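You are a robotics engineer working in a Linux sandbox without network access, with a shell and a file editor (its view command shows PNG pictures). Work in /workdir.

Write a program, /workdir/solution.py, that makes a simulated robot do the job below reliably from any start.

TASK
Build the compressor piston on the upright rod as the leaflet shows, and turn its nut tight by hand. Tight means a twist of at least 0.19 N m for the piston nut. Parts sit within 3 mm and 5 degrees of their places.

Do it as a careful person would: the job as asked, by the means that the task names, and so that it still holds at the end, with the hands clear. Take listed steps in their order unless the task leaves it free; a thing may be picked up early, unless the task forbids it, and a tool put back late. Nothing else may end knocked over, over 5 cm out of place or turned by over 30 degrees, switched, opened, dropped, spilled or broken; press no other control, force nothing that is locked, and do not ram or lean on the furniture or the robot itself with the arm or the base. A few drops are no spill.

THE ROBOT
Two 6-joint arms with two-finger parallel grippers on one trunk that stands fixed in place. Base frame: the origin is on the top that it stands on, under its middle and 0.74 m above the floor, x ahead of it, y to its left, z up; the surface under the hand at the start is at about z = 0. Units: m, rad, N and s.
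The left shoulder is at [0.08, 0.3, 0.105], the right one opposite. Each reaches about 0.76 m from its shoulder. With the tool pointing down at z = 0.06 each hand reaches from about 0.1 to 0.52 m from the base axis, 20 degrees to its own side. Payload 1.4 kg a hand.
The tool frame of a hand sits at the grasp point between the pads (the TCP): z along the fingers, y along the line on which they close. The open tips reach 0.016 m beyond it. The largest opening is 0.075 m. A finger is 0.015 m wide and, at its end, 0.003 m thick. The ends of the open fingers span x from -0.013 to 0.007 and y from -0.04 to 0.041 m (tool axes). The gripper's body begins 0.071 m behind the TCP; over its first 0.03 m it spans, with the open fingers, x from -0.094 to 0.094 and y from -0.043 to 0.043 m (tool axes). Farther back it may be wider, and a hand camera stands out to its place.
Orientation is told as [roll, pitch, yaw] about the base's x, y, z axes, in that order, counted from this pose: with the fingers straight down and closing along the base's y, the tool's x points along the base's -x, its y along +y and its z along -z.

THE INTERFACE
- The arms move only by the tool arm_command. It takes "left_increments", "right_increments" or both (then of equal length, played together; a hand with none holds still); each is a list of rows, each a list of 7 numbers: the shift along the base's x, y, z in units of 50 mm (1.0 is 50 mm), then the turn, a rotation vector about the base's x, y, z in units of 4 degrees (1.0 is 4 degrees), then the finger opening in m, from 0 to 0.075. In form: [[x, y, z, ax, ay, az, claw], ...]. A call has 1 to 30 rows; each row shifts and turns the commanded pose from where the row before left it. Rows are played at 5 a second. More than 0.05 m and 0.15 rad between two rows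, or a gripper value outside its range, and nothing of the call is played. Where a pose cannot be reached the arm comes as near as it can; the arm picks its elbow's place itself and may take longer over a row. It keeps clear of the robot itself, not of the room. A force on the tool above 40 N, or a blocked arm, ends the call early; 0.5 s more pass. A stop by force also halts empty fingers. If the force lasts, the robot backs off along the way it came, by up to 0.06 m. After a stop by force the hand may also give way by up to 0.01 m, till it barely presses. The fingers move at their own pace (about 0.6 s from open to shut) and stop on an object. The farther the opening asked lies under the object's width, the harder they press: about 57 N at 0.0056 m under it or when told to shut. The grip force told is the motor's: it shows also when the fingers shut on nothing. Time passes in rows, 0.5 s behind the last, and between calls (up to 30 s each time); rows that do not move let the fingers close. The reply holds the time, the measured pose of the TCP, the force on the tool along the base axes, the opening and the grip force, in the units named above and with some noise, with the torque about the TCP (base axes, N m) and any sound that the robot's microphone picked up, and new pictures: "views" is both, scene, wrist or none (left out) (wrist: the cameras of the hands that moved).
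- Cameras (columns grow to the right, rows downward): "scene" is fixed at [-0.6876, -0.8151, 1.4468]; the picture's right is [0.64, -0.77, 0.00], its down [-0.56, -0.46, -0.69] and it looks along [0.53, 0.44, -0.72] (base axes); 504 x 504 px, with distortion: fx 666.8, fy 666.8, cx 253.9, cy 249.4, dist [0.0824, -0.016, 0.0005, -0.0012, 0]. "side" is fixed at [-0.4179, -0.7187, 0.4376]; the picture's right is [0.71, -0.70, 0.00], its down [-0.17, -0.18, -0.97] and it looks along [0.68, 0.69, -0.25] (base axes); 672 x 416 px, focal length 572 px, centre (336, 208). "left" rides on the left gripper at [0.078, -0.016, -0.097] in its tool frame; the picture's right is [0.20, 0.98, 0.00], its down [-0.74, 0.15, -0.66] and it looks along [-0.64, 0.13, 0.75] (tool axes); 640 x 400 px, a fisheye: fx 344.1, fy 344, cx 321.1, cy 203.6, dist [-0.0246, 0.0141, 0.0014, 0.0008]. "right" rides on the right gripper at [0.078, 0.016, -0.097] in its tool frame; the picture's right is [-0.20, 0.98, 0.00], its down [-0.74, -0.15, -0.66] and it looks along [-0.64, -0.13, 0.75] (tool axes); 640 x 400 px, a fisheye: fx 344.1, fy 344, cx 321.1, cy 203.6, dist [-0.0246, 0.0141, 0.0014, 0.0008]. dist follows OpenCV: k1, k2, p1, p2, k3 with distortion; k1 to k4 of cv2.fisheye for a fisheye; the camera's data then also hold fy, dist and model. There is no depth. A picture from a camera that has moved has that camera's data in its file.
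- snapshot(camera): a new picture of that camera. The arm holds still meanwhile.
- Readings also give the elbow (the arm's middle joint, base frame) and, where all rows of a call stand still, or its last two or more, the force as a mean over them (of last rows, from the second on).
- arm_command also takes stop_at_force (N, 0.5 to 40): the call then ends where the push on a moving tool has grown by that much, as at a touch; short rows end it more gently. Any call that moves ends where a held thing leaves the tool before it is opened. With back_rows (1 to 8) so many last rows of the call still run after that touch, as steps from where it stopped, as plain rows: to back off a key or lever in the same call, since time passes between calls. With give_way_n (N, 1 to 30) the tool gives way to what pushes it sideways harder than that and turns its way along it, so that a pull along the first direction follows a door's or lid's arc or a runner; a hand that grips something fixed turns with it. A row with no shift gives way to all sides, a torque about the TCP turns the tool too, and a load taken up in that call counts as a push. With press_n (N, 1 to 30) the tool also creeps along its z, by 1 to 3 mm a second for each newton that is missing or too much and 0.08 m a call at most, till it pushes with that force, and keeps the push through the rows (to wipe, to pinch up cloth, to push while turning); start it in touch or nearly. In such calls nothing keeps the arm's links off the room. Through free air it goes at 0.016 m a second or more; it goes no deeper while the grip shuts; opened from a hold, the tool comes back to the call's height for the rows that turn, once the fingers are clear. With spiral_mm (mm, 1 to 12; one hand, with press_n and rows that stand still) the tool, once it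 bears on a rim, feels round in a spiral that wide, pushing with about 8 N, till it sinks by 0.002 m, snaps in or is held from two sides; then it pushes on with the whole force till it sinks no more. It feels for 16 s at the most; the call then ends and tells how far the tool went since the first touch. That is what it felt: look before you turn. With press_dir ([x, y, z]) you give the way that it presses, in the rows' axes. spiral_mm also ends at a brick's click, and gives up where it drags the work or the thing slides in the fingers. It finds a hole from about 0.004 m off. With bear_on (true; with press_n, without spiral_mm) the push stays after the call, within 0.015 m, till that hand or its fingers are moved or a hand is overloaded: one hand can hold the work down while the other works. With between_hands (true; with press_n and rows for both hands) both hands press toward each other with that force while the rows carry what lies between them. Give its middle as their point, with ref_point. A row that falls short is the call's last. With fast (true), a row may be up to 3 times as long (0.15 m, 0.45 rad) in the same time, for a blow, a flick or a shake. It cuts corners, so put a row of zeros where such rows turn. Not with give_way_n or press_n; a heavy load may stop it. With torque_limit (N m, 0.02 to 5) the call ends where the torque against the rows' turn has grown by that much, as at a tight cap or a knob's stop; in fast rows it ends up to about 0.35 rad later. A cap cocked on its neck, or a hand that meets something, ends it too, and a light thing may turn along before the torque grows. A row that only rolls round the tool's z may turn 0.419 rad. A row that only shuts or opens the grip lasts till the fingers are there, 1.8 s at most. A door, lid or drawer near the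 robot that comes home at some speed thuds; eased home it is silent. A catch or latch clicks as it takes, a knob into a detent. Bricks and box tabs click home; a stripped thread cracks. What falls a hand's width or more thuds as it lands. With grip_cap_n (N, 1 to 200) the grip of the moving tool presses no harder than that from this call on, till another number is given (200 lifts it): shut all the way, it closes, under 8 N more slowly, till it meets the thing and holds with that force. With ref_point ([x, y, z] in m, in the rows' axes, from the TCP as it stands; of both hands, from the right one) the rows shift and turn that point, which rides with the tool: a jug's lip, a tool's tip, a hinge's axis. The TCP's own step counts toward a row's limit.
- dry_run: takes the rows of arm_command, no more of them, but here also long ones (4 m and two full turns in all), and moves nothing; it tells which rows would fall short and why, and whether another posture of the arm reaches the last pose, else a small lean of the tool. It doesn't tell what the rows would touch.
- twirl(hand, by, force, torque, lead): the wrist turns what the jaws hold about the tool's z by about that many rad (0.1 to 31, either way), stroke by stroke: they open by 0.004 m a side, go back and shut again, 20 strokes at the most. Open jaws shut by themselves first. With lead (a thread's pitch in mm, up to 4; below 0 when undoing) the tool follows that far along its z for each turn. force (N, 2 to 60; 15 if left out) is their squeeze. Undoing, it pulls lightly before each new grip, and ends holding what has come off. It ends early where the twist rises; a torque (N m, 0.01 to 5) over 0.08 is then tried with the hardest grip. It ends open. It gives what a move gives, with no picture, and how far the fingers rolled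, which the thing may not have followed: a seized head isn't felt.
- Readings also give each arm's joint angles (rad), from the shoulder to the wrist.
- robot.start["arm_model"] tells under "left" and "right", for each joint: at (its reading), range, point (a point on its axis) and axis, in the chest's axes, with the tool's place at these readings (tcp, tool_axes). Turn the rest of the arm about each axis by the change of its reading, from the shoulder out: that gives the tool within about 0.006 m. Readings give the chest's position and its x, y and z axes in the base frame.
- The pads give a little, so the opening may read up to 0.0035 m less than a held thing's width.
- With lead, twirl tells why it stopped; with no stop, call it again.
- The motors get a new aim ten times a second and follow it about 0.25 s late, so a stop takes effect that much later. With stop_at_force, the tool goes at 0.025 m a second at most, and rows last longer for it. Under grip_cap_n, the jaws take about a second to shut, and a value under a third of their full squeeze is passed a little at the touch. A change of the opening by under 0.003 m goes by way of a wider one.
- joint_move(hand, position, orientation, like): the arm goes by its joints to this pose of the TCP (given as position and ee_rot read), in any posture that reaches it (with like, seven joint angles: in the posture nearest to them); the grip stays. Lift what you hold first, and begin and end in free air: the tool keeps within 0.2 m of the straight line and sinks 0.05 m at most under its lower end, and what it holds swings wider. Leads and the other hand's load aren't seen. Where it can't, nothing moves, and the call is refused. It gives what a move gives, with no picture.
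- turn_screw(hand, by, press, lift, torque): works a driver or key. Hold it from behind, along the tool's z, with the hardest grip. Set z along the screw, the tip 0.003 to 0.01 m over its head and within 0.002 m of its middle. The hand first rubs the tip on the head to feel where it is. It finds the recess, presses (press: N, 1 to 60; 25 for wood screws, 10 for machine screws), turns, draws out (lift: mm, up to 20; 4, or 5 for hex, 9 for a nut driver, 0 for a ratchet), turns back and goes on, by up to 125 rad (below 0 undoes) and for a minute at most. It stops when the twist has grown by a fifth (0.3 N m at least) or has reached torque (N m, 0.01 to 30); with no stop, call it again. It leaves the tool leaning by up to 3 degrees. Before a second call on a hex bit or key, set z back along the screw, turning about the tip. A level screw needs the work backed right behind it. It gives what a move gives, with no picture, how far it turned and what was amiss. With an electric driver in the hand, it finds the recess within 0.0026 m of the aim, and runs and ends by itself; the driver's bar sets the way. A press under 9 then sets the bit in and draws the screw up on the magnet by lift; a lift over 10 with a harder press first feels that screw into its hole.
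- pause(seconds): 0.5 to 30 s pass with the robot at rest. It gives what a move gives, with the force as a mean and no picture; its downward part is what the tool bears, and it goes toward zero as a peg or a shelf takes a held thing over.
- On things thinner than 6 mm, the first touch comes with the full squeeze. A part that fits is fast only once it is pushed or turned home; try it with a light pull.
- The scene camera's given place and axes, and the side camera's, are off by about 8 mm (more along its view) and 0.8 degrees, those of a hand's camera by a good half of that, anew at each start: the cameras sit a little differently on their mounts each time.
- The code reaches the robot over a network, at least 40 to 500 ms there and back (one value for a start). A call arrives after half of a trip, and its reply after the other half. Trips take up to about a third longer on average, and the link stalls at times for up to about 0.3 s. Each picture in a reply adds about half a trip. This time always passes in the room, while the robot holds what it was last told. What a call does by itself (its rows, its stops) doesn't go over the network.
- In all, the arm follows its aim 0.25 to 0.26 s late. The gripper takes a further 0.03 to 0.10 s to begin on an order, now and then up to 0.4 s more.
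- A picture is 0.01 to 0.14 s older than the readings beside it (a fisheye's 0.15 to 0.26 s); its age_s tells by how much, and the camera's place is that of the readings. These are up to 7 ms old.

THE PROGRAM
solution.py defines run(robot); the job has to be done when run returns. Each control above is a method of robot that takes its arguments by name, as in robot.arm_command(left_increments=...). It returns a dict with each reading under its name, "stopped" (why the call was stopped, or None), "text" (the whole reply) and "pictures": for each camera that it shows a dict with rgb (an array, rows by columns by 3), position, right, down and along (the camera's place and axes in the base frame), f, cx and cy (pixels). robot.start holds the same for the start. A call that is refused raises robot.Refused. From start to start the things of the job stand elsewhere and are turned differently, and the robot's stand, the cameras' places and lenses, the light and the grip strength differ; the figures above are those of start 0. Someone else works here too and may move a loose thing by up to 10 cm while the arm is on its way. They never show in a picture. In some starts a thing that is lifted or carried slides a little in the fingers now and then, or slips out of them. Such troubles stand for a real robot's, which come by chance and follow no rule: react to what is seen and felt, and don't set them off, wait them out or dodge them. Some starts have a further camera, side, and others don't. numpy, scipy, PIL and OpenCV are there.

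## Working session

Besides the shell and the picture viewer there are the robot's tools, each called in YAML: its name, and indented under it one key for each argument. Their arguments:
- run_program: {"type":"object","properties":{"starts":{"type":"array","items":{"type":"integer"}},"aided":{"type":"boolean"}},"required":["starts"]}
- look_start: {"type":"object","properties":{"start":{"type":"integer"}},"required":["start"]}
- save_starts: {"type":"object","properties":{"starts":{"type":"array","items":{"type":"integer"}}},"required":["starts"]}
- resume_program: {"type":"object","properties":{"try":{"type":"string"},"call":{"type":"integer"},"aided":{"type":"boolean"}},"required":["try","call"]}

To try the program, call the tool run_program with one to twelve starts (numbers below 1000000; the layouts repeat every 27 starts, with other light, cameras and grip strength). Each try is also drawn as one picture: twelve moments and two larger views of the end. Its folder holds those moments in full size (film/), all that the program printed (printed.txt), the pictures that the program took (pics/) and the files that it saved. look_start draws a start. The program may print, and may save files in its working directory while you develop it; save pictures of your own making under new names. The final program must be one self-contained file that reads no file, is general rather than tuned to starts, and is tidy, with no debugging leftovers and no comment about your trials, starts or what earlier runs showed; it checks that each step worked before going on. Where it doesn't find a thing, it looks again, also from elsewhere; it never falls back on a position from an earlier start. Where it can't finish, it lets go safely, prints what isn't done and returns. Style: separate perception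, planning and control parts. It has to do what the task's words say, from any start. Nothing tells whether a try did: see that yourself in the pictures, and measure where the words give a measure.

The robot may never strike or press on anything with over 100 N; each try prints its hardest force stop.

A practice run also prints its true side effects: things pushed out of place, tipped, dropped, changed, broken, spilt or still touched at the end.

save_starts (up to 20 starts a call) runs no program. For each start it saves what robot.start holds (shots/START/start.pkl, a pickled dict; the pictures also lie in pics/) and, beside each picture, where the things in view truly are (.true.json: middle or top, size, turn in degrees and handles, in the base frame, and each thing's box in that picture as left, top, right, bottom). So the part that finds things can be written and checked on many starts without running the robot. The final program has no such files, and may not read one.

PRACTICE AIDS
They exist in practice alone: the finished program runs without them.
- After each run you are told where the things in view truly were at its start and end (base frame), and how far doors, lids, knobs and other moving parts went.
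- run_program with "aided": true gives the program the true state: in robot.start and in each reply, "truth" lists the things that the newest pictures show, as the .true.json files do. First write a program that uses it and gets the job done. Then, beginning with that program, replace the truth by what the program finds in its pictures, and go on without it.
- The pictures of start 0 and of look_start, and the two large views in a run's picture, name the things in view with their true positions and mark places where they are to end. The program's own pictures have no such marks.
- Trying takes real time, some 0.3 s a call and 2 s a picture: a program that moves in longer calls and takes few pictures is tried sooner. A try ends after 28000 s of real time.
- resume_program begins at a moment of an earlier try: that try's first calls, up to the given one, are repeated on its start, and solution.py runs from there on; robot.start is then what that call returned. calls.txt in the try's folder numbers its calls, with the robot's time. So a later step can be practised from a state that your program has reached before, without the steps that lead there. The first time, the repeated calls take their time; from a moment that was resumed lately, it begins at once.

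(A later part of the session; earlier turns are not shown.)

```bash
cd /workdir && cat src/a_geometry.py src/b_shapes.py
```

```text
"""Builds the compressor piston on its upright rod and turns the nut tight by hand.

The file has five parts: geometry, perception (what a picture shows), estimation (where things
and hands truly are), planning (grips and paths) and control (moves and the job itself).
Lengths are in m, angles in rad, poses are 4 x 4 matrices in the base frame.
"""
from dataclasses import dataclass, replace

import cv2
import numpy as np
from scipy.sparse.csgraph import dijkstra
from scipy.spatial.transform import Rotation

# =============================================================================================
# Geometry
# =============================================================================================

UP = np.array([0.0, 0.0, 1.0])
FINGERS_DOWN = np.diag([-1.0, 1.0, -1.0])
SIDES = {"left": 1.0, "right": -1.0}


def rotation(vector):
    """Rotation matrices of rotation vectors, for any leading shape."""
    vector = np.asarray(vector, float)
    return Rotation.from_rotvec(vector.reshape(-1, 3)).as_matrix().reshape(vector.shape + (3,))


def rotation_vector(matrix):
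    return Rotation.from_matrix(matrix.reshape(-1, 3, 3)).as_rotvec().reshape(matrix.shape[:-1])


def pose(position=(0.0, 0.0, 0.0), axes=np.eye(3)):
    position, axes = np.asarray(position, float), np.asarray(axes, float)
    out = np.zeros(np.broadcast_shapes(position.shape[:-1], axes.shape[:-2]) + (4, 4))
    out[..., :3, :3], out[..., :3, 3], out[..., 3, 3] = axes, position, 1.0
    return out


def inverse(T):
    return np.linalg.inv(T)


def apply(T, points):
    """Points (n x 3) of a frame, told in the frame in which its pose is given."""
    return np.asarray(points, float) @ np.swapaxes(T[..., :3, :3], -1, -2) + T[..., None, :3, 3]


def nudged(T, step):
    """The pose shifted by step[:3] and turned about its own origin by step[3:]."""
    step = np.asarray(step, float)
    return pose(T[..., :3, 3] + step[..., :3], rotation(step[..., 3:]) @ T[..., :3, :3])


def shifted(T, shift):
    return pose(T[..., :3, 3] + shift, T[..., :3, :3])


def difference(T, start):
    """The step that nudges start into T."""
    turn = T[..., :3, :3] @ np.swapaxes(start[..., :3, :3], -1, -2)
    return np.concatenate([T[..., :3, 3] - start[..., :3, 3], rotation_vector(turn)], -1)


def heading(yaw):
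    return np.stack([np.cos(yaw), np.sin(yaw), 0.0 * yaw], -1)


def attitude(yaw, lean):
    """Tool axes with a level closing line, the fingers leaning from straight down toward yaw."""
    return rotation(np.multiply.outer(yaw, UP)) @ rotation(np.multiply.outer(lean, [0, -1, 0])) @ FINGERS_DOWN


def yaw_of(tool):
    return np.arctan2(-tool[..., 0, 1], tool[..., 1, 1])


def spin_of(T):
    return np.arctan2(T[1, 0], T[0, 0])


def wrapped(angle, period=2 * np.pi):
    return (angle + period / 2) % period - period / 2


def tilt_of(T):
    return np.arccos(np.clip(T[..., 2, 2], -1.0, 1.0))


def tipped(tilt, toward):
    """Axes whose z leans from the vertical by an angle toward a heading."""
    return rotation(np.asarray(tilt)[..., None] * heading(toward + np.pi / 2))


def combinations(*values):
    """One flat array for each list of values; together they run through all combinations."""
    return [grid.ravel() for grid in np.meshgrid(*values)]


class Chain:
    """Kinematics of one arm. All methods take stacks of postures or poses."""

    def __init__(self, model, chest):
        self.used = [i for i, axis in enumerate(model["axis"]) if np.any(axis)]
        self.home = np.array(model["at"])[self.used]
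        self.limits = np.array(model["range"])[self.used]
        self.points = apply(chest, np.array(model["point"])[self.used])
        axes = np.array(model["axis"])[self.used] @ chest[:3, :3].T
        self.axes = axes / np.linalg.norm(axes, axis=1, keepdims=True)
        self.tool = chest @ pose(model["tcp"], Rotation.from_matrix(np.transpose(model["tool_axes"])).as_matrix())
        self.base = self.points[0] * [1, 1, 0]

    def forward(self, q):
        """The tool's pose, and a point on each joint's axis with that axis."""
        turns = rotation((q - self.home)[..., None] * self.axes)
        links = pose(self.points - np.einsum("...ij,...j->...i", turns, self.points), turns)
        T, points, axes = np.eye(4), [], []
        for i in range(6):
            T = T @ links[..., i, :, :]
            points.append(T[..., :3, :3] @ self.points[i] + T[..., :3, 3])
            axes.append(T[..., :3, :3] @ self.axes[i])
        return T @ self.tool, np.stack(points, -2), np.stack(axes, -2)

    @staticmethod
    def jacobian(points, axes, at):
        return np.swapaxes(np.concatenate([np.cross(axes, at[..., None, :] - points), axes], -1), -1, -2)

    def solve(self, T, q=None):
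        """Joint angles for poses, and how far these stay inside their limits (negative: no way)."""
        if q is None:
            q = np.tile(self.home, T.shape[:-2] + (1,))
            q[..., 0] += self.axes[0, 2] * self.bearing(T[..., :3, 3] - 0.08 * T[..., :3, 2])
        q = np.broadcast_to(q, T.shape[:-2] + (6,)).copy()
        for _ in range(30):
            now, points, axes = self.forward(q)
            error = difference(T, now)
            missed = np.abs(error).max(-1) > 2e-5
            if not missed.any():
                break
            J = self.jacobian(points, axes, now[..., :3, 3])
            Jt = np.swapaxes(J, -1, -2)
            step = np.linalg.solve(Jt @ J + 2e-5 * np.eye(6), Jt @ error[..., None])[..., 0]
            q += step / np.maximum(1.0, np.abs(step).max(-1, keepdims=True) / 0.35)
        return q, np.where(missed, -1.0, self.room(q))

    def room(self, q):
        return np.minimum(q - self.limits[:, 0], self.limits[:, 1] - q).min(-1)

    def bearing(self, point):
        return np.arctan2(point[..., 1] - self.base[1], point[..., 0] - self.base[0])

    def radius(self, point):
        return np.hypot(point[..., 0] - self.base[0], point[..., 1] - self.base[1])


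# ---- Shapes of the things, each in its own frame: z up its axis, the origin on its underside ----

SKIN = 0.0004


def sight_span(points, sight, low, high):
    """The stretch (as fractions) of each line of sight that lies between two heights."""
    rise = np.where(np.abs(sight[:, 2]) < 1e-9, 1e-9, sight[:, 2])
    a, b = (low + SKIN - points[:, 2]) / rise, (high - SKIN - points[:, 2]) / rise
    return np.maximum(np.minimum(a, b), 0.0), np.minimum(np.maximum(a, b), 1.0)


def circle(radius, height, count):
    around = heading(np.arange(count) * 2 * np.pi / count)
    return radius * around + height * UP, np.cross(UP, around)


def segment(a, b, spacing):
    length = np.linalg.norm(b - a)
    count = max(1, int(round(length / spacing)))
    return a + np.outer((np.arange(count) + 0.5) / count, b - a), np.tile((b - a) / length, (count, 1))


@dataclass
class Tube:
    """An upright cylinder with an optional bore. Rims and mouths tell at which end its wall and its bore show an edge."""
    radius: float
    low: float
    high: float
    bore: float = 0.0
    rims: tuple = (True, True)
    mouths: tuple = (True, True)
    bevel: float = 0.0003
    at: tuple = (0.0, 0.0, 0.0)

    def hides(self, points, eye):
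        sight, flat = eye - points, (points - self.at)[:, :2]
        first, last = sight_span(points, sight, self.low, self.high)
        nearest = -(flat * sight[:, :2]).sum(1) / ((sight[:, :2] ** 2).sum(1) + 1e-12)
        spans = np.stack([first, last, np.clip(nearest, first, last)])
        off_axis = np.linalg.norm(flat + spans[..., None] * sight[:, :2], axis=-1)
        return (last > first) & (off_axis[2] < self.radius - SKIN) & (off_axis[:2].max(0) > self.bore + SKIN)

    def edges(self, eye, spacing):
        found = []
        for height, rim, mouth in zip((self.low + self.bevel, self.high - self.bevel), self.rims, self.mouths):
            radii = [self.radius - self.bevel] * rim + [self.bore + self.bevel] * (mouth and self.bore > 0)
            found += [circle(radius, height, max(10, int(2 * np.pi * radius / spacing))) for radius in radii]
        dx, dy, _ = eye - self.at
        if np.hypot(dx, dy) > self.radius and self.high - self.low > 0.002:
            for sign in (1, -1):
                foot = self.radius * heading(np.arctan2(dy, dx) + sign * np.arccos(self.radius / np.hypot(dx, dy)))
                found.append(segment(foot + self.low * UP, foot + self.high * UP, spacing))
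        return [(points + self.at, along) for points, along in found]


@dataclass
class Prism:
    """An upright convex prism, its corners counter-clockwise."""
    corners: np.ndarray
    low: float
    high: float

    def hides(self, points, eye):
        sight = eye - points
        first, last = sight_span(points, sight, self.low, self.high)
        for a, b in zip(self.corners, np.roll(self.corners, -1, 0)):
            out = np.cross(b - a, UP) / np.linalg.norm(b - a)
            rate = sight @ out
            cut = -((points - a) @ out + SKIN) / np.where(np.abs(rate) < 1e-12, 1e-12, rate)
            first, last = np.where(rate < 0, np.maximum(first, cut), first), np.where(rate < 0, last, np.minimum(last, cut))
        return last > first

    def edges(self, eye, spacing):
        low, high = self.corners + self.low * UP, self.corners + self.high * UP
        pairs = [*zip(low, np.roll(low, 1, 0)), *zip(high, np.roll(high, 1, 0)), *zip(low, high)]
        return [segment(a, b, spacing) for a, b in pairs]


def rectangle(half_x, half_y):
    return np.array([[1, 1, 0], [-1, 1, 0], [-1, -1, 0], [1, -1, 0]]) * [half_x, half_y, 0]


def hidden_by(solids, points, eye):
    return np.any([solid.hides(points, eye) for solid in solids], 0)


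def lifted(solids, height):
    return [replace(solid, low=solid.low + height, high=solid.high + height) for solid in solids]


@dataclass(eq=False)
class Kind:
    """A sort of part. Its colour is told against the table's, as log(red / green, green / blue, green)."""
    name: str
    form: str
    solids: list
    colour: tuple
    height: float
    grip_width: float
    grip_height: float

    @property
    def radius(self):
        return 0.014 if self.form == "nut" else self.solids[0].radius

    @property
    def is_carrier(self):
        return self.grip_width < self.radius * 1.7 and self.form == "disc"

    @property
    def rims(self):
        """Points on the circles that bound the part."""
        tubes = self.solids if self.is_carrier else [Tube(self.radius, 0.0, self.height)]
        return np.vstack([circle(tube.radius, height, 12)[0] for tube in tubes for height in (tube.low, tube.high)])

    def middle(self, T):
        return T[..., :3, 3] + self.height / 2 * T[..., :3, 2]

    @property
    def flip(self):
        return pose(self.height * UP, np.diag([1.0, -1.0, -1.0]))

    def way_up(self, T, up=UP):
        """The same pose; for a part with two like faces, told with the upper one as its top."""
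        return T if self.is_carrier or T[:3, 2] @ up >= 0.0 else T @ self.flip


def carrier(name, colour, flange, height):
    solids = [Tube(0.025, 0.0, flange, 0.020, mouths=(False, True)), Tube(0.020, 0.0, height, 0.0071, rims=(False, True))]
    return Kind(name, "disc", solids, colour, height, 0.040, max(flange + 0.0015, height - 0.010))


def ring(name, colour, height):
    return Kind(name, "ring", [Tube(0.026, 0.0, height, 0.0203)], colour, height, 0.052, max(0.0012, height - 0.010))


TALL = carrier("tall carrier", (0.89, 0.30, -0.60), 0.006, 0.020)
SHORT = carrier("short carrier", (0.17, 0.25, 0.42), 0.005, 0.0133)
RIDER = ring("rider band", (0.24, 0.44, 0.20), 0.014)
SEAL = ring("sealing ring", (0.14, 0.20, -0.45), 0.008)
BREAKER = ring("breaker ring", (0.33, 0.76, 0.18), 0.008)
END_PLATE = Kind("end plate", "disc", [Tube(0.025, 0.0, 0.009, 0.0071)], (0.18, 0.23, -0.30), 0.009, 0.050, 0.0012)
NUT = Kind("piston nut", "nut",
           [Prism(0.0136 * heading(np.arange(6) * np.pi / 3), 0.0004, 0.0126),
            Tube(0.0072, 0.0121, 0.013, rims=(False, True)), Tube(0.0072, 0.0, 0.0009, rims=(True, False))],
           (0.17, 0.23, 0.16), 0.013, 0.024, 0.003)
LEAFLET_ORDER = [TALL, RIDER, SHORT, SEAL, SHORT, SEAL, SHORT, BREAKER, TALL, RIDER, END_PLATE, NUT]
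KINDS = [TALL, SHORT, RIDER, SEAL, BREAKER, END_PLATE, NUT]
STEEL, PAPER = SHORT.colour, (0.19, 0.32, 0.55)

PLATE, BLOCK = (0.050, 0.060, 0.012), (0.023, 0.025, 0.039)
COLLAR_TOP, SHOULDER, THREAD_TOP, ROD_TOP, PITCH = 0.066, 0.1525, 0.1655, 0.1725, 0.00175
ROD = [Tube(0.00675, COLLAR_TOP, SHOULDER, rims=(False, False)), Tube(0.0053, SHOULDER, ROD_TOP, rims=(False, False))]
FIXTURE = [Prism(rectangle(*PLATE[:2]), 0.0, PLATE[2]), Prism(rectangle(*BLOCK[:2]), PLATE[2], BLOCK[2]),
           Tube(0.0106, BLOCK[2], 0.060, rims=(True, False)), Tube(0.0156, 0.060, COLLAR_TOP), *ROD,
           *[Tube(0.005, 0.012, 0.0125, rims=(False, True), bevel=0.0, at=at) for at in rectangle(0.040, 0.050)]]

LEAFLET_FROM, LEAFLET_HEIGHT, LEAFLET_SLOPE = 0.49, 0.27, 0.35


def leaflet_foot(points):
    """The leaflet leans back from the robot: takes points down to the table along that slope."""
    return points - np.minimum(points[..., 2:], LEAFLET_HEIGHT) * [LEAFLET_SLOPE, 0.0, 1.0]


# The outline of each finger as the left hand's camera sees it, in the tool frame with y counted
# from the finger's pad. The right hand is the mirror image.
FINGER_OUTLINES = {
    1: 1e-3 * np.array([[5.2, 24.3, -66.4], [4.8, 24.7, -56.3], [6.3, 23.0, -48.6], [6.4, 7.3, -12.2],
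                        [6.1, 2.3, 15.7], [4.8, -0.1, 15.3], [-7.9, 0.3, 14.8], [-48.0, 0.3, -42.0]]),
    -1: 1e-3 * np.array([[-43.9, -0.7, -35.4], [-8.3, 0.2, 14.8], [4.8, -0.1, 15.2], [5.2, -2.5, 16.2],
                         [5.2, -7.4, -11.9], [5.2, -24.7, -54.3], [5.5, -24.5, -62.5], [-19.8, -23.3, -63.4]])}
TIP, FAR_TIP = np.array([0.0053, 0.0, 0.0157]), np.array([-0.008, 0.0, 0.0157])
PAD, OPEN = np.array([-0.0015, 0.0, 0.0095]), 0.075


def finger_outlines(side, opening):
    return [(points + [0, sign * opening / 2, 0]) * [1, SIDES[side], 1] for sign, points in FINGER_OUTLINES.items()]
```

```bash
cd /workdir && cat src/c_perception.py
```

```text
# =============================================================================================
# Perception
# =============================================================================================

class Lens:
    """The fisheye of a hand camera, in the camera's own frame."""

    def __init__(self, picture):
        self.focal = np.array([picture["f"], picture.get("fy", picture["f"])])
        self.centre = np.array([picture["cx"], picture["cy"]])
        self.series = np.r_[np.asarray(picture["dist"])[3::-1], 1.0]
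        self.size = np.array(picture["rgb"].shape[1::-1])
        flat = (np.stack(np.meshgrid(*map(np.arange, self.size)), -1) - self.centre) / self.focal
        bent = np.linalg.norm(flat, axis=-1, keepdims=True) + 1e-12
        angle = bent
        for _ in range(6):
            angle = bent / np.polyval(self.series, angle ** 2)
        self.rays = np.concatenate([flat * np.sin(angle) / bent, np.cos(angle)], -1).astype(np.float32)

    def project(self, points):
        off_axis = np.linalg.norm(points[..., :2], axis=-1, keepdims=True) + 1e-12
        angle = np.arctan2(off_axis, points[..., 2:])
        return points[..., :2] / off_axis * angle * np.polyval(self.series, angle ** 2) * self.focal + self.centre


def sample(image, pixels, outside=None):
    u, v = (np.ascontiguousarray(np.atleast_2d(pixels[..., i]), np.float32) for i in (0, 1))
    border = cv2.BORDER_REPLICATE if outside is None else cv2.BORDER_CONSTANT
    values = cv2.remap(image, u, v, cv2.INTER_LINEAR, borderMode=border, borderValue=outside or 0)
    return values.reshape(pixels.shape[:-1] + image.shape[2:])


def hand_mask(lens, mount, side, opening):
    """1 where the hand does not cover its own camera's picture."""
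    covered = np.zeros(lens.size[::-1], np.uint8)

    def pixels(points):
        return np.round(lens.project(apply(inverse(mount), points))).astype(np.int32)

    for outline in finger_outlines(side, opening):
        cv2.fillPoly(covered, [pixels(outline)], 1)
    span = np.linspace(-1, 1, 9) * (opening / 2 + 0.026)
    root = pixels([[x, y, z] for x in (-0.055, 0.006) for y in span for z in (-0.075, -0.058 + 0.25 * max(0, -x))])
    cv2.fillConvexPoly(covered, cv2.convexHull(root), 1)
    return 1.0 - cv2.dilate(covered, np.ones((5, 5), np.uint8)).astype(np.float32)


@dataclass(eq=False)
class Station:
    """Where a picture was taken: the arm's posture and the best guess of the camera's pose."""
    side: str
    joints: np.ndarray
    camera: np.ndarray = None


class View:
    """A hand camera's picture, with the pixels that show the room and how each differs from the bare table."""

    def __init__(self, station, lens, rgb, opening):
        self.station, self.lens, self.rgb, self.opening = station, lens, rgb, opening
        self.tones = np.sqrt(rgb.astype(np.float32) / 255 + 0.02)
        self.clear = self.tint = self.foreign = None

    @property
    def camera(self):
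        return self.station.camera

    def project(self, points):
        return self.lens.project((points - self.camera[:3, 3]) @ self.camera[:3, :3])

    def meets(self, level, stride=1):
        """Where each pixel's line of sight comes down to a level."""
        rays = self.lens.rays[::stride, ::stride] @ self.camera[:3, :3].T
        return self.camera[:3, 3] + rays * ((self.camera[2, 3] - level) / np.maximum(-rays[..., 2:], 1e-3))

    def region(self, points):
        """The pixels that a convex thing with these corners takes up."""
        hull, image = cv2.convexHull(np.round(self.project(points)).astype(np.int32)), np.zeros(self.rgb.shape[:2], np.uint8)
        return cv2.polylines(cv2.fillConvexPoly(image, hull, 1), [hull], True, 1, 7) > 0

    def develop(self, mount):
        self.clear = hand_mask(self.lens, mount, self.station.side, self.opening)
        logs = np.log(cv2.GaussianBlur(self.rgb.astype(np.float32), (0, 0), 0.7) + 8.0)
        small = logs[::4, ::4]
        blue = (small[..., 2] - small[..., 0] > 0.2) & (small[..., 2] - small[..., 1] > 0.1)
        table = blue & (self.clear[::4, ::4] > 0) & (np.linalg.norm(self.meets(0.0, 4) - [0.3, 0, 0], axis=-1) < 0.6)
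        usual = np.median(small[table], 0) if table.sum() > 50 else np.log([78.0, 98.0, 138.0])
        local = np.broadcast_to(usual, small.shape)
        for _ in range(2):
            weight = (table & (foreignness(small - local) < 0.8)).astype(np.float32)[..., None]
            local = ((cv2.GaussianBlur(small * weight, (0, 0), 6) + 0.02 * usual)
                     / (cv2.GaussianBlur(weight, (0, 0), 6)[..., None] + 0.02))
        self.tint = logs - cv2.resize(local.astype(np.float32), tuple(self.lens.size))
        self.foreign = np.clip(2.0 * foreignness(self.tint) - 1.5, 0.0, 1.0)
        return self


def foreignness(tint):
    """How unlike the table a colour is; about 1 at the bound between table and thing."""
    red, green, blue = np.moveaxis(tint, -1, 0)
    return np.sqrt(((red - blue) / 0.24) ** 2 + ((red + blue - 2 * green) / 0.4) ** 2 + (blue / 0.6) ** 2)


# ---- Fitting a shape's edges to a picture ----

@dataclass
class Fit:
    """A pose found in one picture. The picture says that rows @ (a step from it) equals rest."""
    pose: np.ndarray
    rows: np.ndarray
    rest: np.ndarray
    support: float
    seen: float
    points: int


def find_edges(tones, pixels, normals, reach):
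    """Offset and strength of the best colour edge along each normal."""
    steps = np.arange(-reach - 1.5, reach + 1.6, 0.5)
    across = normals[:, None, ::-1] * [1, -1]
    line = pixels[:, None] + steps[:, None] * normals[:, None]
    profile = sum(sample(tones, line + side * across) for side in (-1, 0, 1)) / 3
    slope, steps = np.linalg.norm(profile[:, 4:] - profile[:, :-4], axis=-1) / 2, steps[2:-2]
    peak = (slope[:, 1:-1] >= slope[:, :-2]) & (slope[:, 1:-1] >= slope[:, 2:])
    score = np.minimum(slope[:, 1:-1], 0.05 + 0.2 * slope[:, 1:-1]) * peak * np.exp(-(steps[1:-1] / reach) ** 2)
    best, each = score.argmax(1) + 1, np.arange(len(pixels))
    before, top, after = slope[each, best - 1], slope[each, best], slope[each, best + 1]
    fine = np.clip(0.5 * (before - after) / np.minimum(before - 2 * top + after, -1e-9), -0.5, 0.5)
    return steps[best] + 0.5 * fine, top * (score.max(1) > 0)


def fit_edges(view, edges_at, start, spread, reaches, prior=None, tolerance=1.0):
    """Moves a pose, held near prior by spread, until its edges lie on those of the picture."""
    T, prior = start, start if prior is None else prior
    hold = np.diag(1.0 / np.asarray(spread))
    for reach in reaches:
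        points, along, seen = edges_at(T)
        if len(points) < 8:
            return None
        pixels = view.project(points)
        tangents = view.project(points + 1e-4 * along) - pixels
        normals = tangents[:, ::-1] * [-1, 1] / (np.linalg.norm(tangents, axis=1, keepdims=True) + 1e-12)
        offset, strength = find_edges(view.tones, pixels, normals, reach)
        gain = np.stack([((view.project(points + 1e-5 * axis) - pixels) * normals).sum(1) / 1e-5 for axis in np.eye(3)], 1)
        J = np.hstack([gain, np.cross(points - T[:3, 3], gain)])
        trust = np.clip(strength / 0.03 - 0.2, 0.0, 1.0) ** 2
        noise, step = 0.25 + 0.12 * reach, np.zeros(6)
        for slack in (3.0, 2.0, 1.5, 1.0):
            weight = trust / (1 + ((offset - J @ step) / (slack * noise)) ** 2)
            weight = np.sqrt(weight * min(1.0, 30 / len(points))) / noise
            step = np.linalg.lstsq(np.vstack([J * weight[:, None], hold]),
                                   np.r_[offset * weight, hold @ difference(prior, T)], rcond=None)[0]
        T, offset = nudged(T, step), offset - J @ step
    packed = np.linalg.qr(np.c_[J, offset] * weight[:, None], mode="r")
    support = np.mean((np.abs(offset) < tolerance) & (strength > 0.012))
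    return Fit(T, packed[:6, :6], packed[:6, 6], support, seen, len(points))


def visible_edges(view, solids, T, blockers=()):
    """Points on a shape's edges that the view should show, their directions, and their share of all."""
    eye = inverse(T)[:3] @ view.camera[:, 3]
    spacing = 2.5 * np.linalg.norm(eye) / view.lens.focal[0]
    points, along = (np.vstack(x) for x in zip(*[edge for solid in solids for edge in solid.edges(eye, spacing)]))
    facing = ~hidden_by(solids, points, eye)
    points, along = apply(T, points[facing]), along[facing] @ T[:3, :3].T
    pixels = view.project(points)
    shown = (sample(view.clear, pixels, 0.0) > 0.99) & np.all((pixels > 3) & (pixels < view.lens.size - 4), 1)
    for others, place in blockers:
        back = inverse(place)
        shown &= ~hidden_by(others, apply(back, points), back[:3] @ view.camera[:, 3])
    return points[shown], along[shown], shown.mean()


def pixels_across(view, place, length, least=4.0):
    return max(least, length * view.lens.focal[0] / np.linalg.norm(place - view.camera[:3, 3]))


def fit_shape(view, solids, start, spread, reach=4.0, blockers=(), prior=None):
    tolerance = pixels_across(view, start[:3, 3], 0.0007, 1.0)
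    reaches = [r for r in (reach, reach, 0.7 * reach, 0.5 * reach, 0.35 * reach) if r > tolerance + 1.5]
    reaches += [tolerance + 1.5, tolerance + 1.0, tolerance + 1.0]
    return fit_edges(view, lambda T: visible_edges(view, solids, T, blockers), start, spread, reaches, prior, tolerance)


def fit_nearby(view, solids, expected, spread, reach, blockers, enough):
    """Like fit_shape, but unless the support is enough it also tries starts beside the expected pose."""
    fits = [fit_shape(view, solids, expected, spread, reach, blockers)]
    if fits[0] and fits[0].support < enough and fits[0].seen > 0.1:
        stride = 1.3 * reach * np.linalg.norm(expected[:3, 3] - view.camera[:3, 3]) / view.lens.focal[0]
        for aside in stride * circle(1.0, 0.0, 6)[0][:, [1, 0, 2]] @ view.camera[:3, :3].T:
            fits.append(fit_shape(view, solids, shifted(expected, aside), spread, reach, blockers, expected))
    return max(filter(None, fits), key=lambda fit: fit.support, default=None)


def fit_mount(views, told):
    """The camera's true pose in the tool frame, from the outline of the open fingers."""
    side, opening = views[0].station.side, np.mean([view.opening for view in views])
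    mean = View(Station(side, None, told), views[0].lens, views[0].rgb, opening)
    mean.tones = np.mean([view.tones for view in views], 0)
    points, along = (np.vstack(x) for x in zip(*[segment(a, b, 0.001) for outline in finger_outlines(side, opening)
                                                 for a, b in zip(outline, outline[1:])]))

    def edges_at(T):
        moved = apply(T @ inverse(told), points)
        pixels = mean.project(moved)
        inside = np.all((pixels > 3) & (pixels < mean.lens.size - 4), 1)
        return moved[inside], along[inside], inside.mean()

    shifts = [np.zeros(3)] + [0.005 * sign * axis for axis in np.eye(3) for sign in (1, -1)]
    fits = [fit_edges(mean, edges_at, shifted(told, shift), [0.004] * 3 + [0.007] * 3, (24, 20, 14, 10, 7, 5, 3, 2, 2), told)
            for shift in shifts]
    best = max(fits, key=lambda fit: fit.support)
    return told @ inverse(best.pose) @ told


# ---- Finding things on the table ----

CELL = 0.003
TABLE_GRID = np.stack(np.meshgrid(np.arange(-0.10, 0.74, CELL), np.arange(-0.70, 0.70, CELL), [0.0], indexing="ij"), -1)[:, :, 0]
ON_TABLE = [0.02, 0.02, 0.008, 0.04, 0.04, 0.3]


def on_grid(values, points):
    """The values that a map of the table holds under some points."""
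    cells = np.clip(np.round((points[..., :2] - TABLE_GRID[0, 0, :2]) / CELL), 0, np.array(values.shape) - 1).astype(int)
    return values[cells[..., 0], cells[..., 1]]


def from_above(view, image, height):
    """An image of the view laid onto the table's grid at a height, and where that is valid."""
    points = TABLE_GRID + height * UP
    pixels = view.project(points)
    sight = view.camera[:3, 3] - points
    distance = np.linalg.norm(sight, axis=-1)
    valid = (sample(view.clear, pixels, 0.0) > 0.99) & (distance < 0.55) & (sight[..., 2] > 0.33 * distance)
    return sample(image, pixels), valid.astype(np.float32)


def band(inner, outer):
    steps = np.arange(-15, 16) * CELL
    radius = np.hypot(*np.meshgrid(steps, steps))
    mask = ((radius >= inner) & (radius <= outer)).astype(np.float32)
    return mask / mask.sum()


def disc(radius):
    return cv2.getStructuringElement(cv2.MORPH_ELLIPSE, (2 * round(radius / CELL) + 1,) * 2)


def covering(image, valid, mask):
    """The mean of the image under the mask wherever that is laid, and the share of it in view."""
    share = cv2.filter2D(valid, -1, mask)
    return cv2.filter2D(image * valid, -1, mask) / (share + 1e-3), share


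def peaks(score, floor):
    cells = np.argwhere((score >= cv2.dilate(score, np.ones((9, 9)))) & (score > floor))
    return sorted(map(tuple, cells), key=lambda cell: -score[cell])


def part_candidates(view):
    """Forms and places on the table where the picture suggests a part."""
    foreign, valid = from_above(view, view.foreign, 0.007)
    patterns = {"ring": (band(0.021, 0.025), [band(0.0, 0.011), band(0.034, 0.042)]),
                "disc": (band(0.011, 0.023), [band(0.034, 0.042)]),
                "nut": (band(0.005, 0.011), [band(0.020, 0.028)])}
    for form, (body, gaps) in patterns.items():
        score, share = covering(foreign, valid, body)
        score -= np.max([covering(foreign, valid, gap)[0] for gap in gaps], 0)
        for cell in peaks(score * (share > 0.6), 0.45)[:12]:
            yield form, TABLE_GRID[cell]


@dataclass
class Silhouette:
    """How a part's expected pixels look: their tint, the foreign share of them and of their surroundings,
    and the foreign area around them as a share of their own."""
    tint: np.ndarray
    inside: float
    around: float
    spill: float

    @property
    def contrast(self):
        return self.inside - self.around


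def silhouette(view, kind, T, blockers=(), foreign=None):
    middle = kind.middle(T)
    distance = np.linalg.norm(middle - view.camera[:3, 3])
    reach = 1.7 * kind.radius * view.lens.focal[0] / distance
    u, v = np.meshgrid(*[np.unique(np.clip(np.round(c + np.linspace(-reach, reach, 48)), 0, n - 1).astype(int))
                         for c, n in zip(view.project(middle), view.lens.size)])

    def covered_by(solids, place, depth):
        back = inverse(place) @ view.camera
        return hidden_by(solids, apply(back, view.lens.rays[v, u].reshape(-1, 3) * depth), back[:3, 3]).reshape(u.shape)

    inside, clear = covered_by(kind.solids, T, distance + 0.04), view.clear[v, u] > 0
    for others, place in blockers:
        clear &= ~covered_by(others, place, distance)
    around = clear & (cv2.dilate(inside.astype(np.uint8), np.ones((3, 3))) == 0)
    inside &= clear
    if inside.sum() < 12 or around.sum() < 12:
        return Silhouette(np.zeros(3), 0.5, 0.5, 1.0)
    foreign = (view.foreign if foreign is None else foreign)[v, u]
    own = inside & (foreign >= np.median(foreign[inside]))
    return Silhouette(np.median(view.tint[v, u][own], 0), foreign[inside].mean(), foreign[around].mean(),
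                      foreign[around].sum() / inside.sum())


def colour_gap(colour, tint, shading=0.25):
    spread = [0.035 + 0.1 * colour[0], 0.035 + 0.1 * colour[1], shading]
    return np.linalg.norm((np.concatenate([-np.diff(tint), tint[..., 1:2]], -1) - colour) / spread, axis=-1)


def fit_on_table(view, kind, place, reach, blockers=()):
    turns = (0.0, 0.35, 0.7) if kind is NUT else (0.0,)
    fits = [fit_shape(view, kind.solids, pose(place, rotation(turn * UP)), ON_TABLE, reach, blockers) for turn in turns]
    return max(filter(None, fits), key=lambda fit: fit.support, default=None)


@dataclass
class Find:
    kind: Kind
    fit: Fit
    score: float


def find_parts(view, blockers=(), known=()):
    """The parts that a view shows lying on the table, besides those at known places."""
    finds = []
    for form, place in part_candidates(view):
        if any(np.linalg.norm(place - other) < 0.03 for other in known):
            continue
        for kind in KINDS:
            if kind.form != form or colour_gap(kind.colour, silhouette(view, kind, pose(place), blockers).tint) > 5.0:
                continue
            fit = fit_on_table(view, kind, place, pixels_across(view, place, 0.003), blockers)
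            if fit and fit.seen > 0.7:
                outline = silhouette(view, kind, fit.pose, blockers)
                gap = colour_gap(kind.colour, outline.tint)
                score = 3.0 * fit.support + outline.contrast - 0.15 * gap
                if fit.support > 0.72 and outline.contrast > 0.65 and gap < 4.2 and score > 2.9:
                    finds.append(Find(kind, fit, score))
    return spaced(sorted(finds, key=lambda find: -find.score), lambda find: find.fit.pose[:2, 3])


def spaced(ranked, place_of):
    """Of things that claim the same place, keeps the first."""
    kept = []
    for item in ranked:
        if all(np.linalg.norm(place_of(item) - place_of(other)) > 0.03 for other in kept):
            kept.append(item)
    return kept


def green_paint(view):
    red, green, blue = np.moveaxis(view.tint, -1, 0)
    return ((green - red > 0.0) & (green - blue > 0.3)).astype(np.float32)


def find_fixture(view):
    """A list with the find of the green fixture, or an empty one unless the view shows enough of it."""
    painted, valid = from_above(view, green_paint(view), PLATE[2])
    painted, valid, grid = painted[::2, ::2], valid[::2, ::2], TABLE_GRID[::2, ::2]
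    evidence = (2 * painted - 1) * valid
    if painted[valid > 0].sum() < 100:
        return []
    steps = np.arange(-18, 19) * 2 * CELL
    offsets = np.stack(np.meshgrid(steps, steps, [0.0], indexing="ij"), -1)[:, :, 0]
    best = (0.0, None)
    for yaw in np.arange(-np.pi / 2, np.pi / 2, np.pi / 24):
        beyond = (np.abs(offsets @ rotation(yaw * UP))[..., :2] - PLATE[:2]).max(-1)
        pattern = np.where(beyond < 0, 1.0, np.where(beyond < 0.02, -1.0, 0.0)).astype(np.float32)
        score = cv2.filter2D(evidence, -1, pattern / np.abs(pattern).sum()) * (grid[..., 0] < 0.5)
        cell = np.unravel_index(score.argmax(), score.shape)
        best = max(best, (score[cell], pose(grid[cell], rotation(yaw * UP))), key=lambda entry: entry[0])
    fit = best[0] > 0.45 and fit_shape(view, FIXTURE, best[1], [0.02, 0.02, 0.008, 0.04, 0.04, 0.2], 10.0)
    return [Find(None, fit, 1.0 + 3.0 * fit.support)] if fit and fit.support > 0.72 and fit.seen > 0.5 else []


def fit_aloft(view, kind, expected, blockers, doubt=0.002):
    """The fit of a part in the fingers or on the rod, which may have slid or swivelled from its expected pose."""
    spread, reach = [1.5 * doubt] * 3 + [0.1] * 3, pixels_across(view, expected[:3, 3], doubt)
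    fits = [fit_nearby(view, kind.solids, expected, spread, reach, blockers, 0.7)]
    if not fits[0] or fits[0].support < 0.65:
        swivels = [np.r_[0, 0, 0, angle * view.camera[:3, axis]] for angle in (-0.3, -0.15, 0.15, 0.3) for axis in (0, 2)]
        fits += [fit_shape(view, kind.solids, nudged(expected, step), spread, 1.5 * reach, blockers) for step in swivels]
    return max((fit for fit in fits if fit and fit.support > 0.5 and fit.seen > 0.2), key=lambda fit: fit.support, default=None)


def fit_flat(view, kind, expected, blockers):
    """The fit of a known part that lies flat on the table, or None."""
    reach = pixels_across(view, expected[:3, 3], 0.003)
    fit = fit_nearby(view, kind.solids, expected, [0.004] * 3 + [0.015, 0.015, 0.1], reach, blockers, 0.8)
    return fit if fit and fit.support >= 0.65 and fit.seen >= 0.6 else None


def fit_stray(view, kind, expected, blockers):
    """The fit of a known part that lies in any way, or None. An upright carrier can look like one that is upside down."""
    fit = fit_aloft(view, kind, expected, blockers)
    if not fit or fit.support < 0.7 or fit.seen < 0.4:
        return None
    upright = tilt_of(expected) > 2.4 and fit_aloft(view, kind, expected @ kind.flip, blockers, 0.004)
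    return None if upright and kind.is_carrier and upright.support > fit.support - 0.1 else fit


# ---- Finding a part that has fallen and may lie in any way ----

def unexplained(view, kind, fixture, known):
    """Marks the pixels that show something unknown, and those of them that may show a part of this kind.

    Known lists the pixels of each known thing with its colour.
    """
    corners = [prism.corners + height * UP for prism in FIXTURE[:2] for height in (prism.low, prism.high)]
    unknown = view.foreign * view.clear * (1.0 - green_paint(view) * view.region(apply(fixture, np.vstack(corners))))
    gap = colour_gap(kind.colour, view.tint, 0.5)
    for inside, colour in known:
        unknown[inside] *= gap[inside] < colour_gap(colour, view.tint[inside], 0.5) - 1.0
    return unknown, unknown * (gap < 5.0)


def fallen_poses(view, kind, unknown, marks, bare):
    """For each lone patch of marks, the poses in which a part that lies there might show as that patch."""
    level, eye = 0.012, view.camera[:3, 3]
    image, valid = from_above(view, unknown, level)
    wide = cv2.erode(((image > 0.3) | (valid == 0)).astype(np.uint8), disc(0.036))
    image = from_above(view, marks, level)[0] * (1 - cv2.dilate(wide, disc(0.042)))
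    body, share = covering(image, valid, band(0.0, kind.radius + 0.003))
    score = (body - covering(image, valid, band(kind.radius + 0.008, kind.radius + 0.019))[0]) * (share > 0.6)
    score *= cv2.dilate(bare.astype(np.uint8), disc(0.045))
    tilts = np.arange(0.0, 3.2 if kind.is_carrier else 1.6, np.pi / 8)
    axes = np.vstack([tipped(tilt, np.linspace(0, 2 * np.pi, 1 + int(13 * abs(np.sin(tilt))), endpoint=False)) for tilt in tilts])
    if kind is NUT:
        axes = np.vstack([axes, axes @ rotation(np.pi / 6 * UP)])
    depths = -apply(pose(np.zeros(3), axes), kind.rims - kind.height / 2 * UP)[..., 2].min(1)
    for cell in spaced(peaks(score, 0.15), lambda cell: TABLE_GRID[cell])[:3]:
        near = np.linalg.norm(TABLE_GRID - TABLE_GRID[cell], axis=-1) < kind.radius + 0.012
        patch = TABLE_GRID[near & (image > 0.5 * image[near].max()), :2].astype(np.float32)
        centre = np.r_[cv2.minEnclosingCircle(patch)[0], level]
        middles = eye + np.outer((depths + 0.003 - eye[2]) / (level - eye[2]), centre - eye)
        yield pose(middles - kind.height / 2 * axes[..., 2], axes)


def find_fallen(view, kind, starts, marks, blockers):
    """The finds of a part on or near the table, from a set of poses to start from."""
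    middle = kind.middle(starts[0])
    asides = 0.2 * kind.radius * circle(1.0, 0.0, 6)[0] @ view.camera[:3, :3].T

    def overlap(T):
        return silhouette(view, kind, T, (), marks).contrast

    for start in sorted(starts, key=lambda T: -overlap(T))[:36]:
        start = max([start, *shifted(start, asides)], key=overlap)
        fit = fit_shape(view, kind.solids, start, [0.008] * 3 + [0.25] * 3, pixels_across(view, middle, 0.004), blockers)
        if fit and fit.seen > 0.65 and fit.support > 0.68 and -0.006 < apply(fit.pose, kind.rims)[:, 2].min() < 0.025:
            outline = silhouette(view, kind, fit.pose, blockers, marks)
            if outline.contrast > 0.6 and outline.spill < 0.4 and colour_gap(kind.colour, outline.tint, 0.6) < 4.0:
                yield Find(kind, fit, 3.0 * fit.support + outline.contrast + 0.8 * np.log(fit.points))


def find_perched(view, kind, starts, blockers):
    """The finds of a part that has stayed on the rod or the stack, from a set of poses to start from."""
    for start in starts:
        fit = fit_shape(view, kind.solids, start, [0.004] * 3 + [0.12] * 3, pixels_across(view, start[:3, 3], 0.003), blockers)
        if fit and fit.seen > 0.5 and fit.support > 0.75:
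            outline = silhouette(view, kind, fit.pose, blockers)
            if outline.inside > 0.8 and colour_gap(kind.colour, outline.tint, 0.6) < 4.0:
                yield Find(kind, fit, 3.0 * fit.support + outline.inside + 0.8 * np.log(fit.points))
```

```bash
cd /workdir && sed -n 1,250p src/d_estimation.py
```

```text
# =============================================================================================
# Estimation
# =============================================================================================

@dataclass(eq=False)
class Thing:
    """A part or the fixture (kind None). Free lists the ways in which its pose is unknown."""
    kind: Kind
    pose: np.ndarray
    free: tuple = (0, 1, 2, 3, 4, 5)

    @classmethod
    def on_table(cls, kind, T):
        return cls(kind, T).laid_flat()

    def laid_flat(self):
        self.pose, self.free = pose(self.place * [1, 1, 0], rotation(spin_of(self.pose) * UP)), (0, 1, 5)
        return self

    @property
    def place(self):
        return self.pose[:3, 3]

    @property
    def middle(self):
        return self.kind.middle(self.pose)

    @property
    def outline(self):
        return apply(self.pose, self.kind.rims)

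    @property
    def lies_flat(self):
        return 2 not in self.free

    def overlapping(self, parts):
        return [other for other in parts if np.linalg.norm(other.middle - self.middle) < 0.012]


@dataclass(eq=False)
class Sighting:
    """A fit of a thing, kept in the frame of the camera that saw it."""
    station: Station
    thing: Thing
    seen_as: np.ndarray
    rows: np.ndarray
    rest: np.ndarray

    @classmethod
    def of(cls, view, thing, fit):
        rows, rest = fit.rows @ np.kron(np.eye(2), view.camera[:3, :3]), fit.rest
        if thing.kind is NUT:
            spin = fit.rows[:, 3:] @ fit.pose[:3, 2]
            apart = np.eye(6) - np.outer(spin, spin) / (spin @ spin + 1e-9)
            rows, rest = apart @ rows, apart @ rest
        return cls(view.station, thing, inverse(view.camera) @ fit.pose, rows, rest)

    def misfit(self):
        """The weighed error of the present estimate, and how it changes with a step of the thing."""
        camera, is_round = self.station.camera, self.thing.kind is not None
        seen, expected = camera @ self.seen_as, self.thing.pose
        turn = np.cross(seen[:3, 2], expected[:3, 2]) if is_round else wrapped(difference(expected, seen)[3:], np.pi)
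        rows = self.rows @ np.kron(np.eye(2), camera[:3, :3].T)
        idle = np.r_[0.0, 0.0, 0.0, is_round * expected[:3, 2]]
        return rows @ np.r_[expected[:3, 3] - seen[:3, 3], turn] - self.rest, rows - np.outer(rows @ idle, idle)


class ArmEstimate:
    """What is known of one arm's errors: its stand, its camera's mount, and true minus read joint angles.

    The joint errors are a smooth random function of the posture, pinned down at each station,
    plus some play, which is taken to last while the arm stays near its latest station.
    """
    SPREAD = np.array([0.0007] * 3 + [0.002] * 3 + [0.007] * 3 + [0.015, 0.015, 0.002])
    OFFSET, BEND, BEND_RANGE, LOCAL, LOCAL_RANGE, PLAY = 0.03, 0.005, 1.2, 0.0012, 0.25, 0.0015

    def __init__(self, chain, mount):
        self.chain, self.fitted_mount = chain, mount
        self.rigid = np.zeros(12)
        self.stations, self.errors, self.weights = [], np.zeros((0, 6)), np.zeros((0, 6))

    @property
    def mount(self):
        return nudged(self.fitted_mount, self.rigid[:6])

    @property
    def stand(self):
        return nudged(pose(self.chain.base), self.rigid[6:]) @ pose(-self.chain.base)

    @property
    def postures(self):
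        return np.reshape([station.joints for station in self.stations], (-1, 6))

    def likeness(self, q):
        squares = ((q[..., None, :] - self.postures) ** 2).sum(-1)
        return (self.OFFSET ** 2 + self.BEND ** 2 * np.exp(-0.5 * squares / self.BEND_RANGE ** 2)
                + self.LOCAL ** 2 * np.exp(-0.5 * squares / self.LOCAL_RANGE ** 2))

    def precision(self):
        return np.linalg.inv(self.likeness(self.postures) + self.PLAY ** 2 * np.eye(len(self.stations)))

    def error(self, q):
        lasting = np.exp(-0.5 * ((q[..., None, :] - self.postures[-1:]) ** 2).sum(-1) / self.LOCAL_RANGE ** 2)
        return self.likeness(q) @ self.weights + self.PLAY ** 2 * lasting @ self.weights[-1:]

    def linkage(self, true_joints):
        """The true pose of the tool, with the joints' points and axes."""
        tool, points, axes = self.chain.forward(true_joints)
        return self.stand @ tool, apply(self.stand, points), axes @ self.stand[:3, :3].T

    def true_tool(self, q):
        return self.linkage(q + self.error(q))[0]

    def solve(self, tool, q=None):
        """The joint readings that put the tool truly at a pose, and their room within the limits."""
        true_joints, room = self.chain.solve(inverse(self.stand) @ tool, q)
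        q = true_joints - self.error(true_joints - self.error(true_joints))
        return q, np.where(room > -1.0, self.chain.room(q), -1.0)

    def locate(self, view):
        view.station.camera = self.true_tool(view.station.joints) @ self.mount
        return view.develop(self.mount)

    def add(self, station):
        self.errors = np.vstack([self.errors, self.error(station.joints)])
        self.stations.append(station)
        self.weights = self.precision() @ self.errors

    def place_cameras(self):
        """Sets the camera's pose at every station, and gives the linkage at each."""
        self.weights = self.precision() @ self.errors
        linkages = dict(zip(self.stations, zip(*self.linkage(self.postures + self.errors))))
        for station, (tool, _, _) in linkages.items():
            station.camera = tool @ self.mount
        return linkages


def lever(axes, arm):
    """How a step given in these axes moves a pose that lies an arm's length from its centre."""
    effect = np.kron(np.eye(2), axes)
    effect[:3, 3:] = np.cross(axes.T, arm).T
    return effect


def adjust(arms, sightings, rounds):
    """Robust least squares: moves the things and the arms' errors till they agree with all sightings."""
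    things = list(dict.fromkeys(sighting.thing for sighting in sightings))
    sizes = [(thing, len(thing.free)) for thing in things]
    for arm in arms.values():
        sizes += [(arm, 12)] + [(station, 6) for station in arm.stations]
    ends = np.cumsum([size for _, size in sizes])
    slots = {key: np.arange(end - size, end) for (key, size), end in zip(sizes, ends)}
    for remaining in range(rounds, 0, -1):
        H, g = np.eye(ends[-1]), np.zeros(ends[-1])
        linkage = {}
        for arm in arms.values():
            linkage.update(arm.place_cameras())
            own = slots[arm][-1] + 1 + np.arange(arm.errors.size)
            H[np.ix_(own, own)] += np.kron(arm.precision(), np.eye(6))
            g[own] -= arm.weights.ravel()
            H[slots[arm], slots[arm]] += arm.SPREAD ** -2
            g[slots[arm]] -= arm.rigid / arm.SPREAD ** 2
        for sighting in sightings:
            station, place = sighting.station, sighting.thing.place
            (tool, points, axes), arm = linkage[station], arms[station.side]
            error, rows = sighting.misfit()
            moves = [lever(tool[:3, :3], place - station.camera[:3, 3]), lever(np.eye(3), place - arm.chain.base),
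                     Chain.jacobian(points, axes, place)]
            J = np.hstack([rows[:, sighting.thing.free], -rows @ np.hstack(moves)])
            used = np.r_[slots[sighting.thing], slots[arm], slots[station]]
            weight = 1.0 / (1.0 + error @ error / (30.0 * 6 ** (remaining - 1)))
            H[np.ix_(used, used)] += weight * J.T @ J
            g[used] -= weight * J.T @ error
        step = np.linalg.solve(H, g)
        for thing in things:
            thing.pose = nudged(thing.pose, np.eye(6)[:, thing.free] @ step[slots[thing]])
        for arm in arms.values():
            arm.rigid += step[slots[arm]]
            arm.errors += np.reshape([step[slots[station]] for station in arm.stations], (-1, 6))
    for arm in arms.values():
        arm.place_cameras()


def bring_together(arms, sightings):
    """An arm can't tell by itself how far it is turned on its base: turns each arm's finds till the two sets agree."""
    sets = [[sighting.thing for sighting in sightings if sighting.station.side == side] for side in arms]
    if not all(sets):
        return
    turns = np.linspace(-0.12, 0.12, 49)
    moves = [pose(arm.chain.base, rotation(np.outer(turns, UP))) @ pose(-arm.chain.base) for arm in arms.values()]
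    first, second = (apply(move, [thing.place for thing in things]) for move, things in zip(moves, sets))
    unlike = np.array([[a.kind is not b.kind for b in sets[1]] for a in sets[0]])
    apart = (np.linalg.norm(first[:, None, :, None] - second[:, None], axis=-1) + unlike).min(-1)
    misfit = (np.minimum(apart, 0.025) ** 2).sum(-1) / 0.008 ** 2 + np.add.outer(turns ** 2, turns ** 2) / 0.04 ** 2
    for move, things, best in zip(moves, sets, np.unravel_index(misfit.argmin(), misfit.shape)):
        for thing in things:
            thing.pose = move[best] @ thing.pose


class World:
    """All that is known: the arms, the fixture with its stack, the loose parts and the free table."""

    def __init__(self, arms):
        self.arms, self.sightings = arms, []
        self.fixture, self.parts, self.stack, self.nut = None, [], [], None
        self.bare = np.zeros(TABLE_GRID.shape[:2], bool)
        self.last_loss = np.zeros(3)

    @property
    def stack_top(self):
        return max([COLLAR_TOP] + [lift + kind.height for kind, lift in self.stack])

    def seat_of(self, kind):
        """The height at which the next part comes to rest: a ring goes on the last carrier's flange."""
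        if kind is NUT:
            return THREAD_TOP
        if kind.form == "ring":
            last, lift = self.stack[-1]
            return lift + last.solids[0].high
        return self.stack_top

    def mouth_of(self, kind):
        """The height at which the next part first has to find its way."""
        return self.stack_top if kind.form == "ring" else ROD_TOP

    def on_axis(self, kind, height, spin):
        return Thing(kind, pose(self.fixture.place + height * UP, rotation(spin * UP)), (2,))

    def is_over_stack(self, point):
        return np.linalg.norm((point - self.fixture.place)[:2]) < 0.035 and point[2] > COLLAR_TOP

    def is_seated(self, kind, T):
        """Whether a pose is that of the next part in its place; the nut may be anywhere on its thread."""
        if T is None:
            return False
        seat = self.seat_of(kind)
        height = np.clip(T[2, 3], self.stack_top if kind is NUT else seat, seat)
        return tilt_of(T) < 0.06 and np.abs(T[:3, 3] - self.fixture.place - height * UP).max() < 0.002

    def perches(self, kind):
        """Poses in which the next part may have come to rest after a fall onto the rod."""
        top, around = self.stack_top, np.arange(8) * np.pi / 4

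        def askew(level, offsets, tilts, headings):
            return [pose(offset * heading(toward) + (level - 0.015 * tilt) * UP, tipped(tilt, toward))
                    for offset in offsets for tilt in tilts for toward in headings]

        poses = [pose(self.seat_of(kind) * UP)]
```

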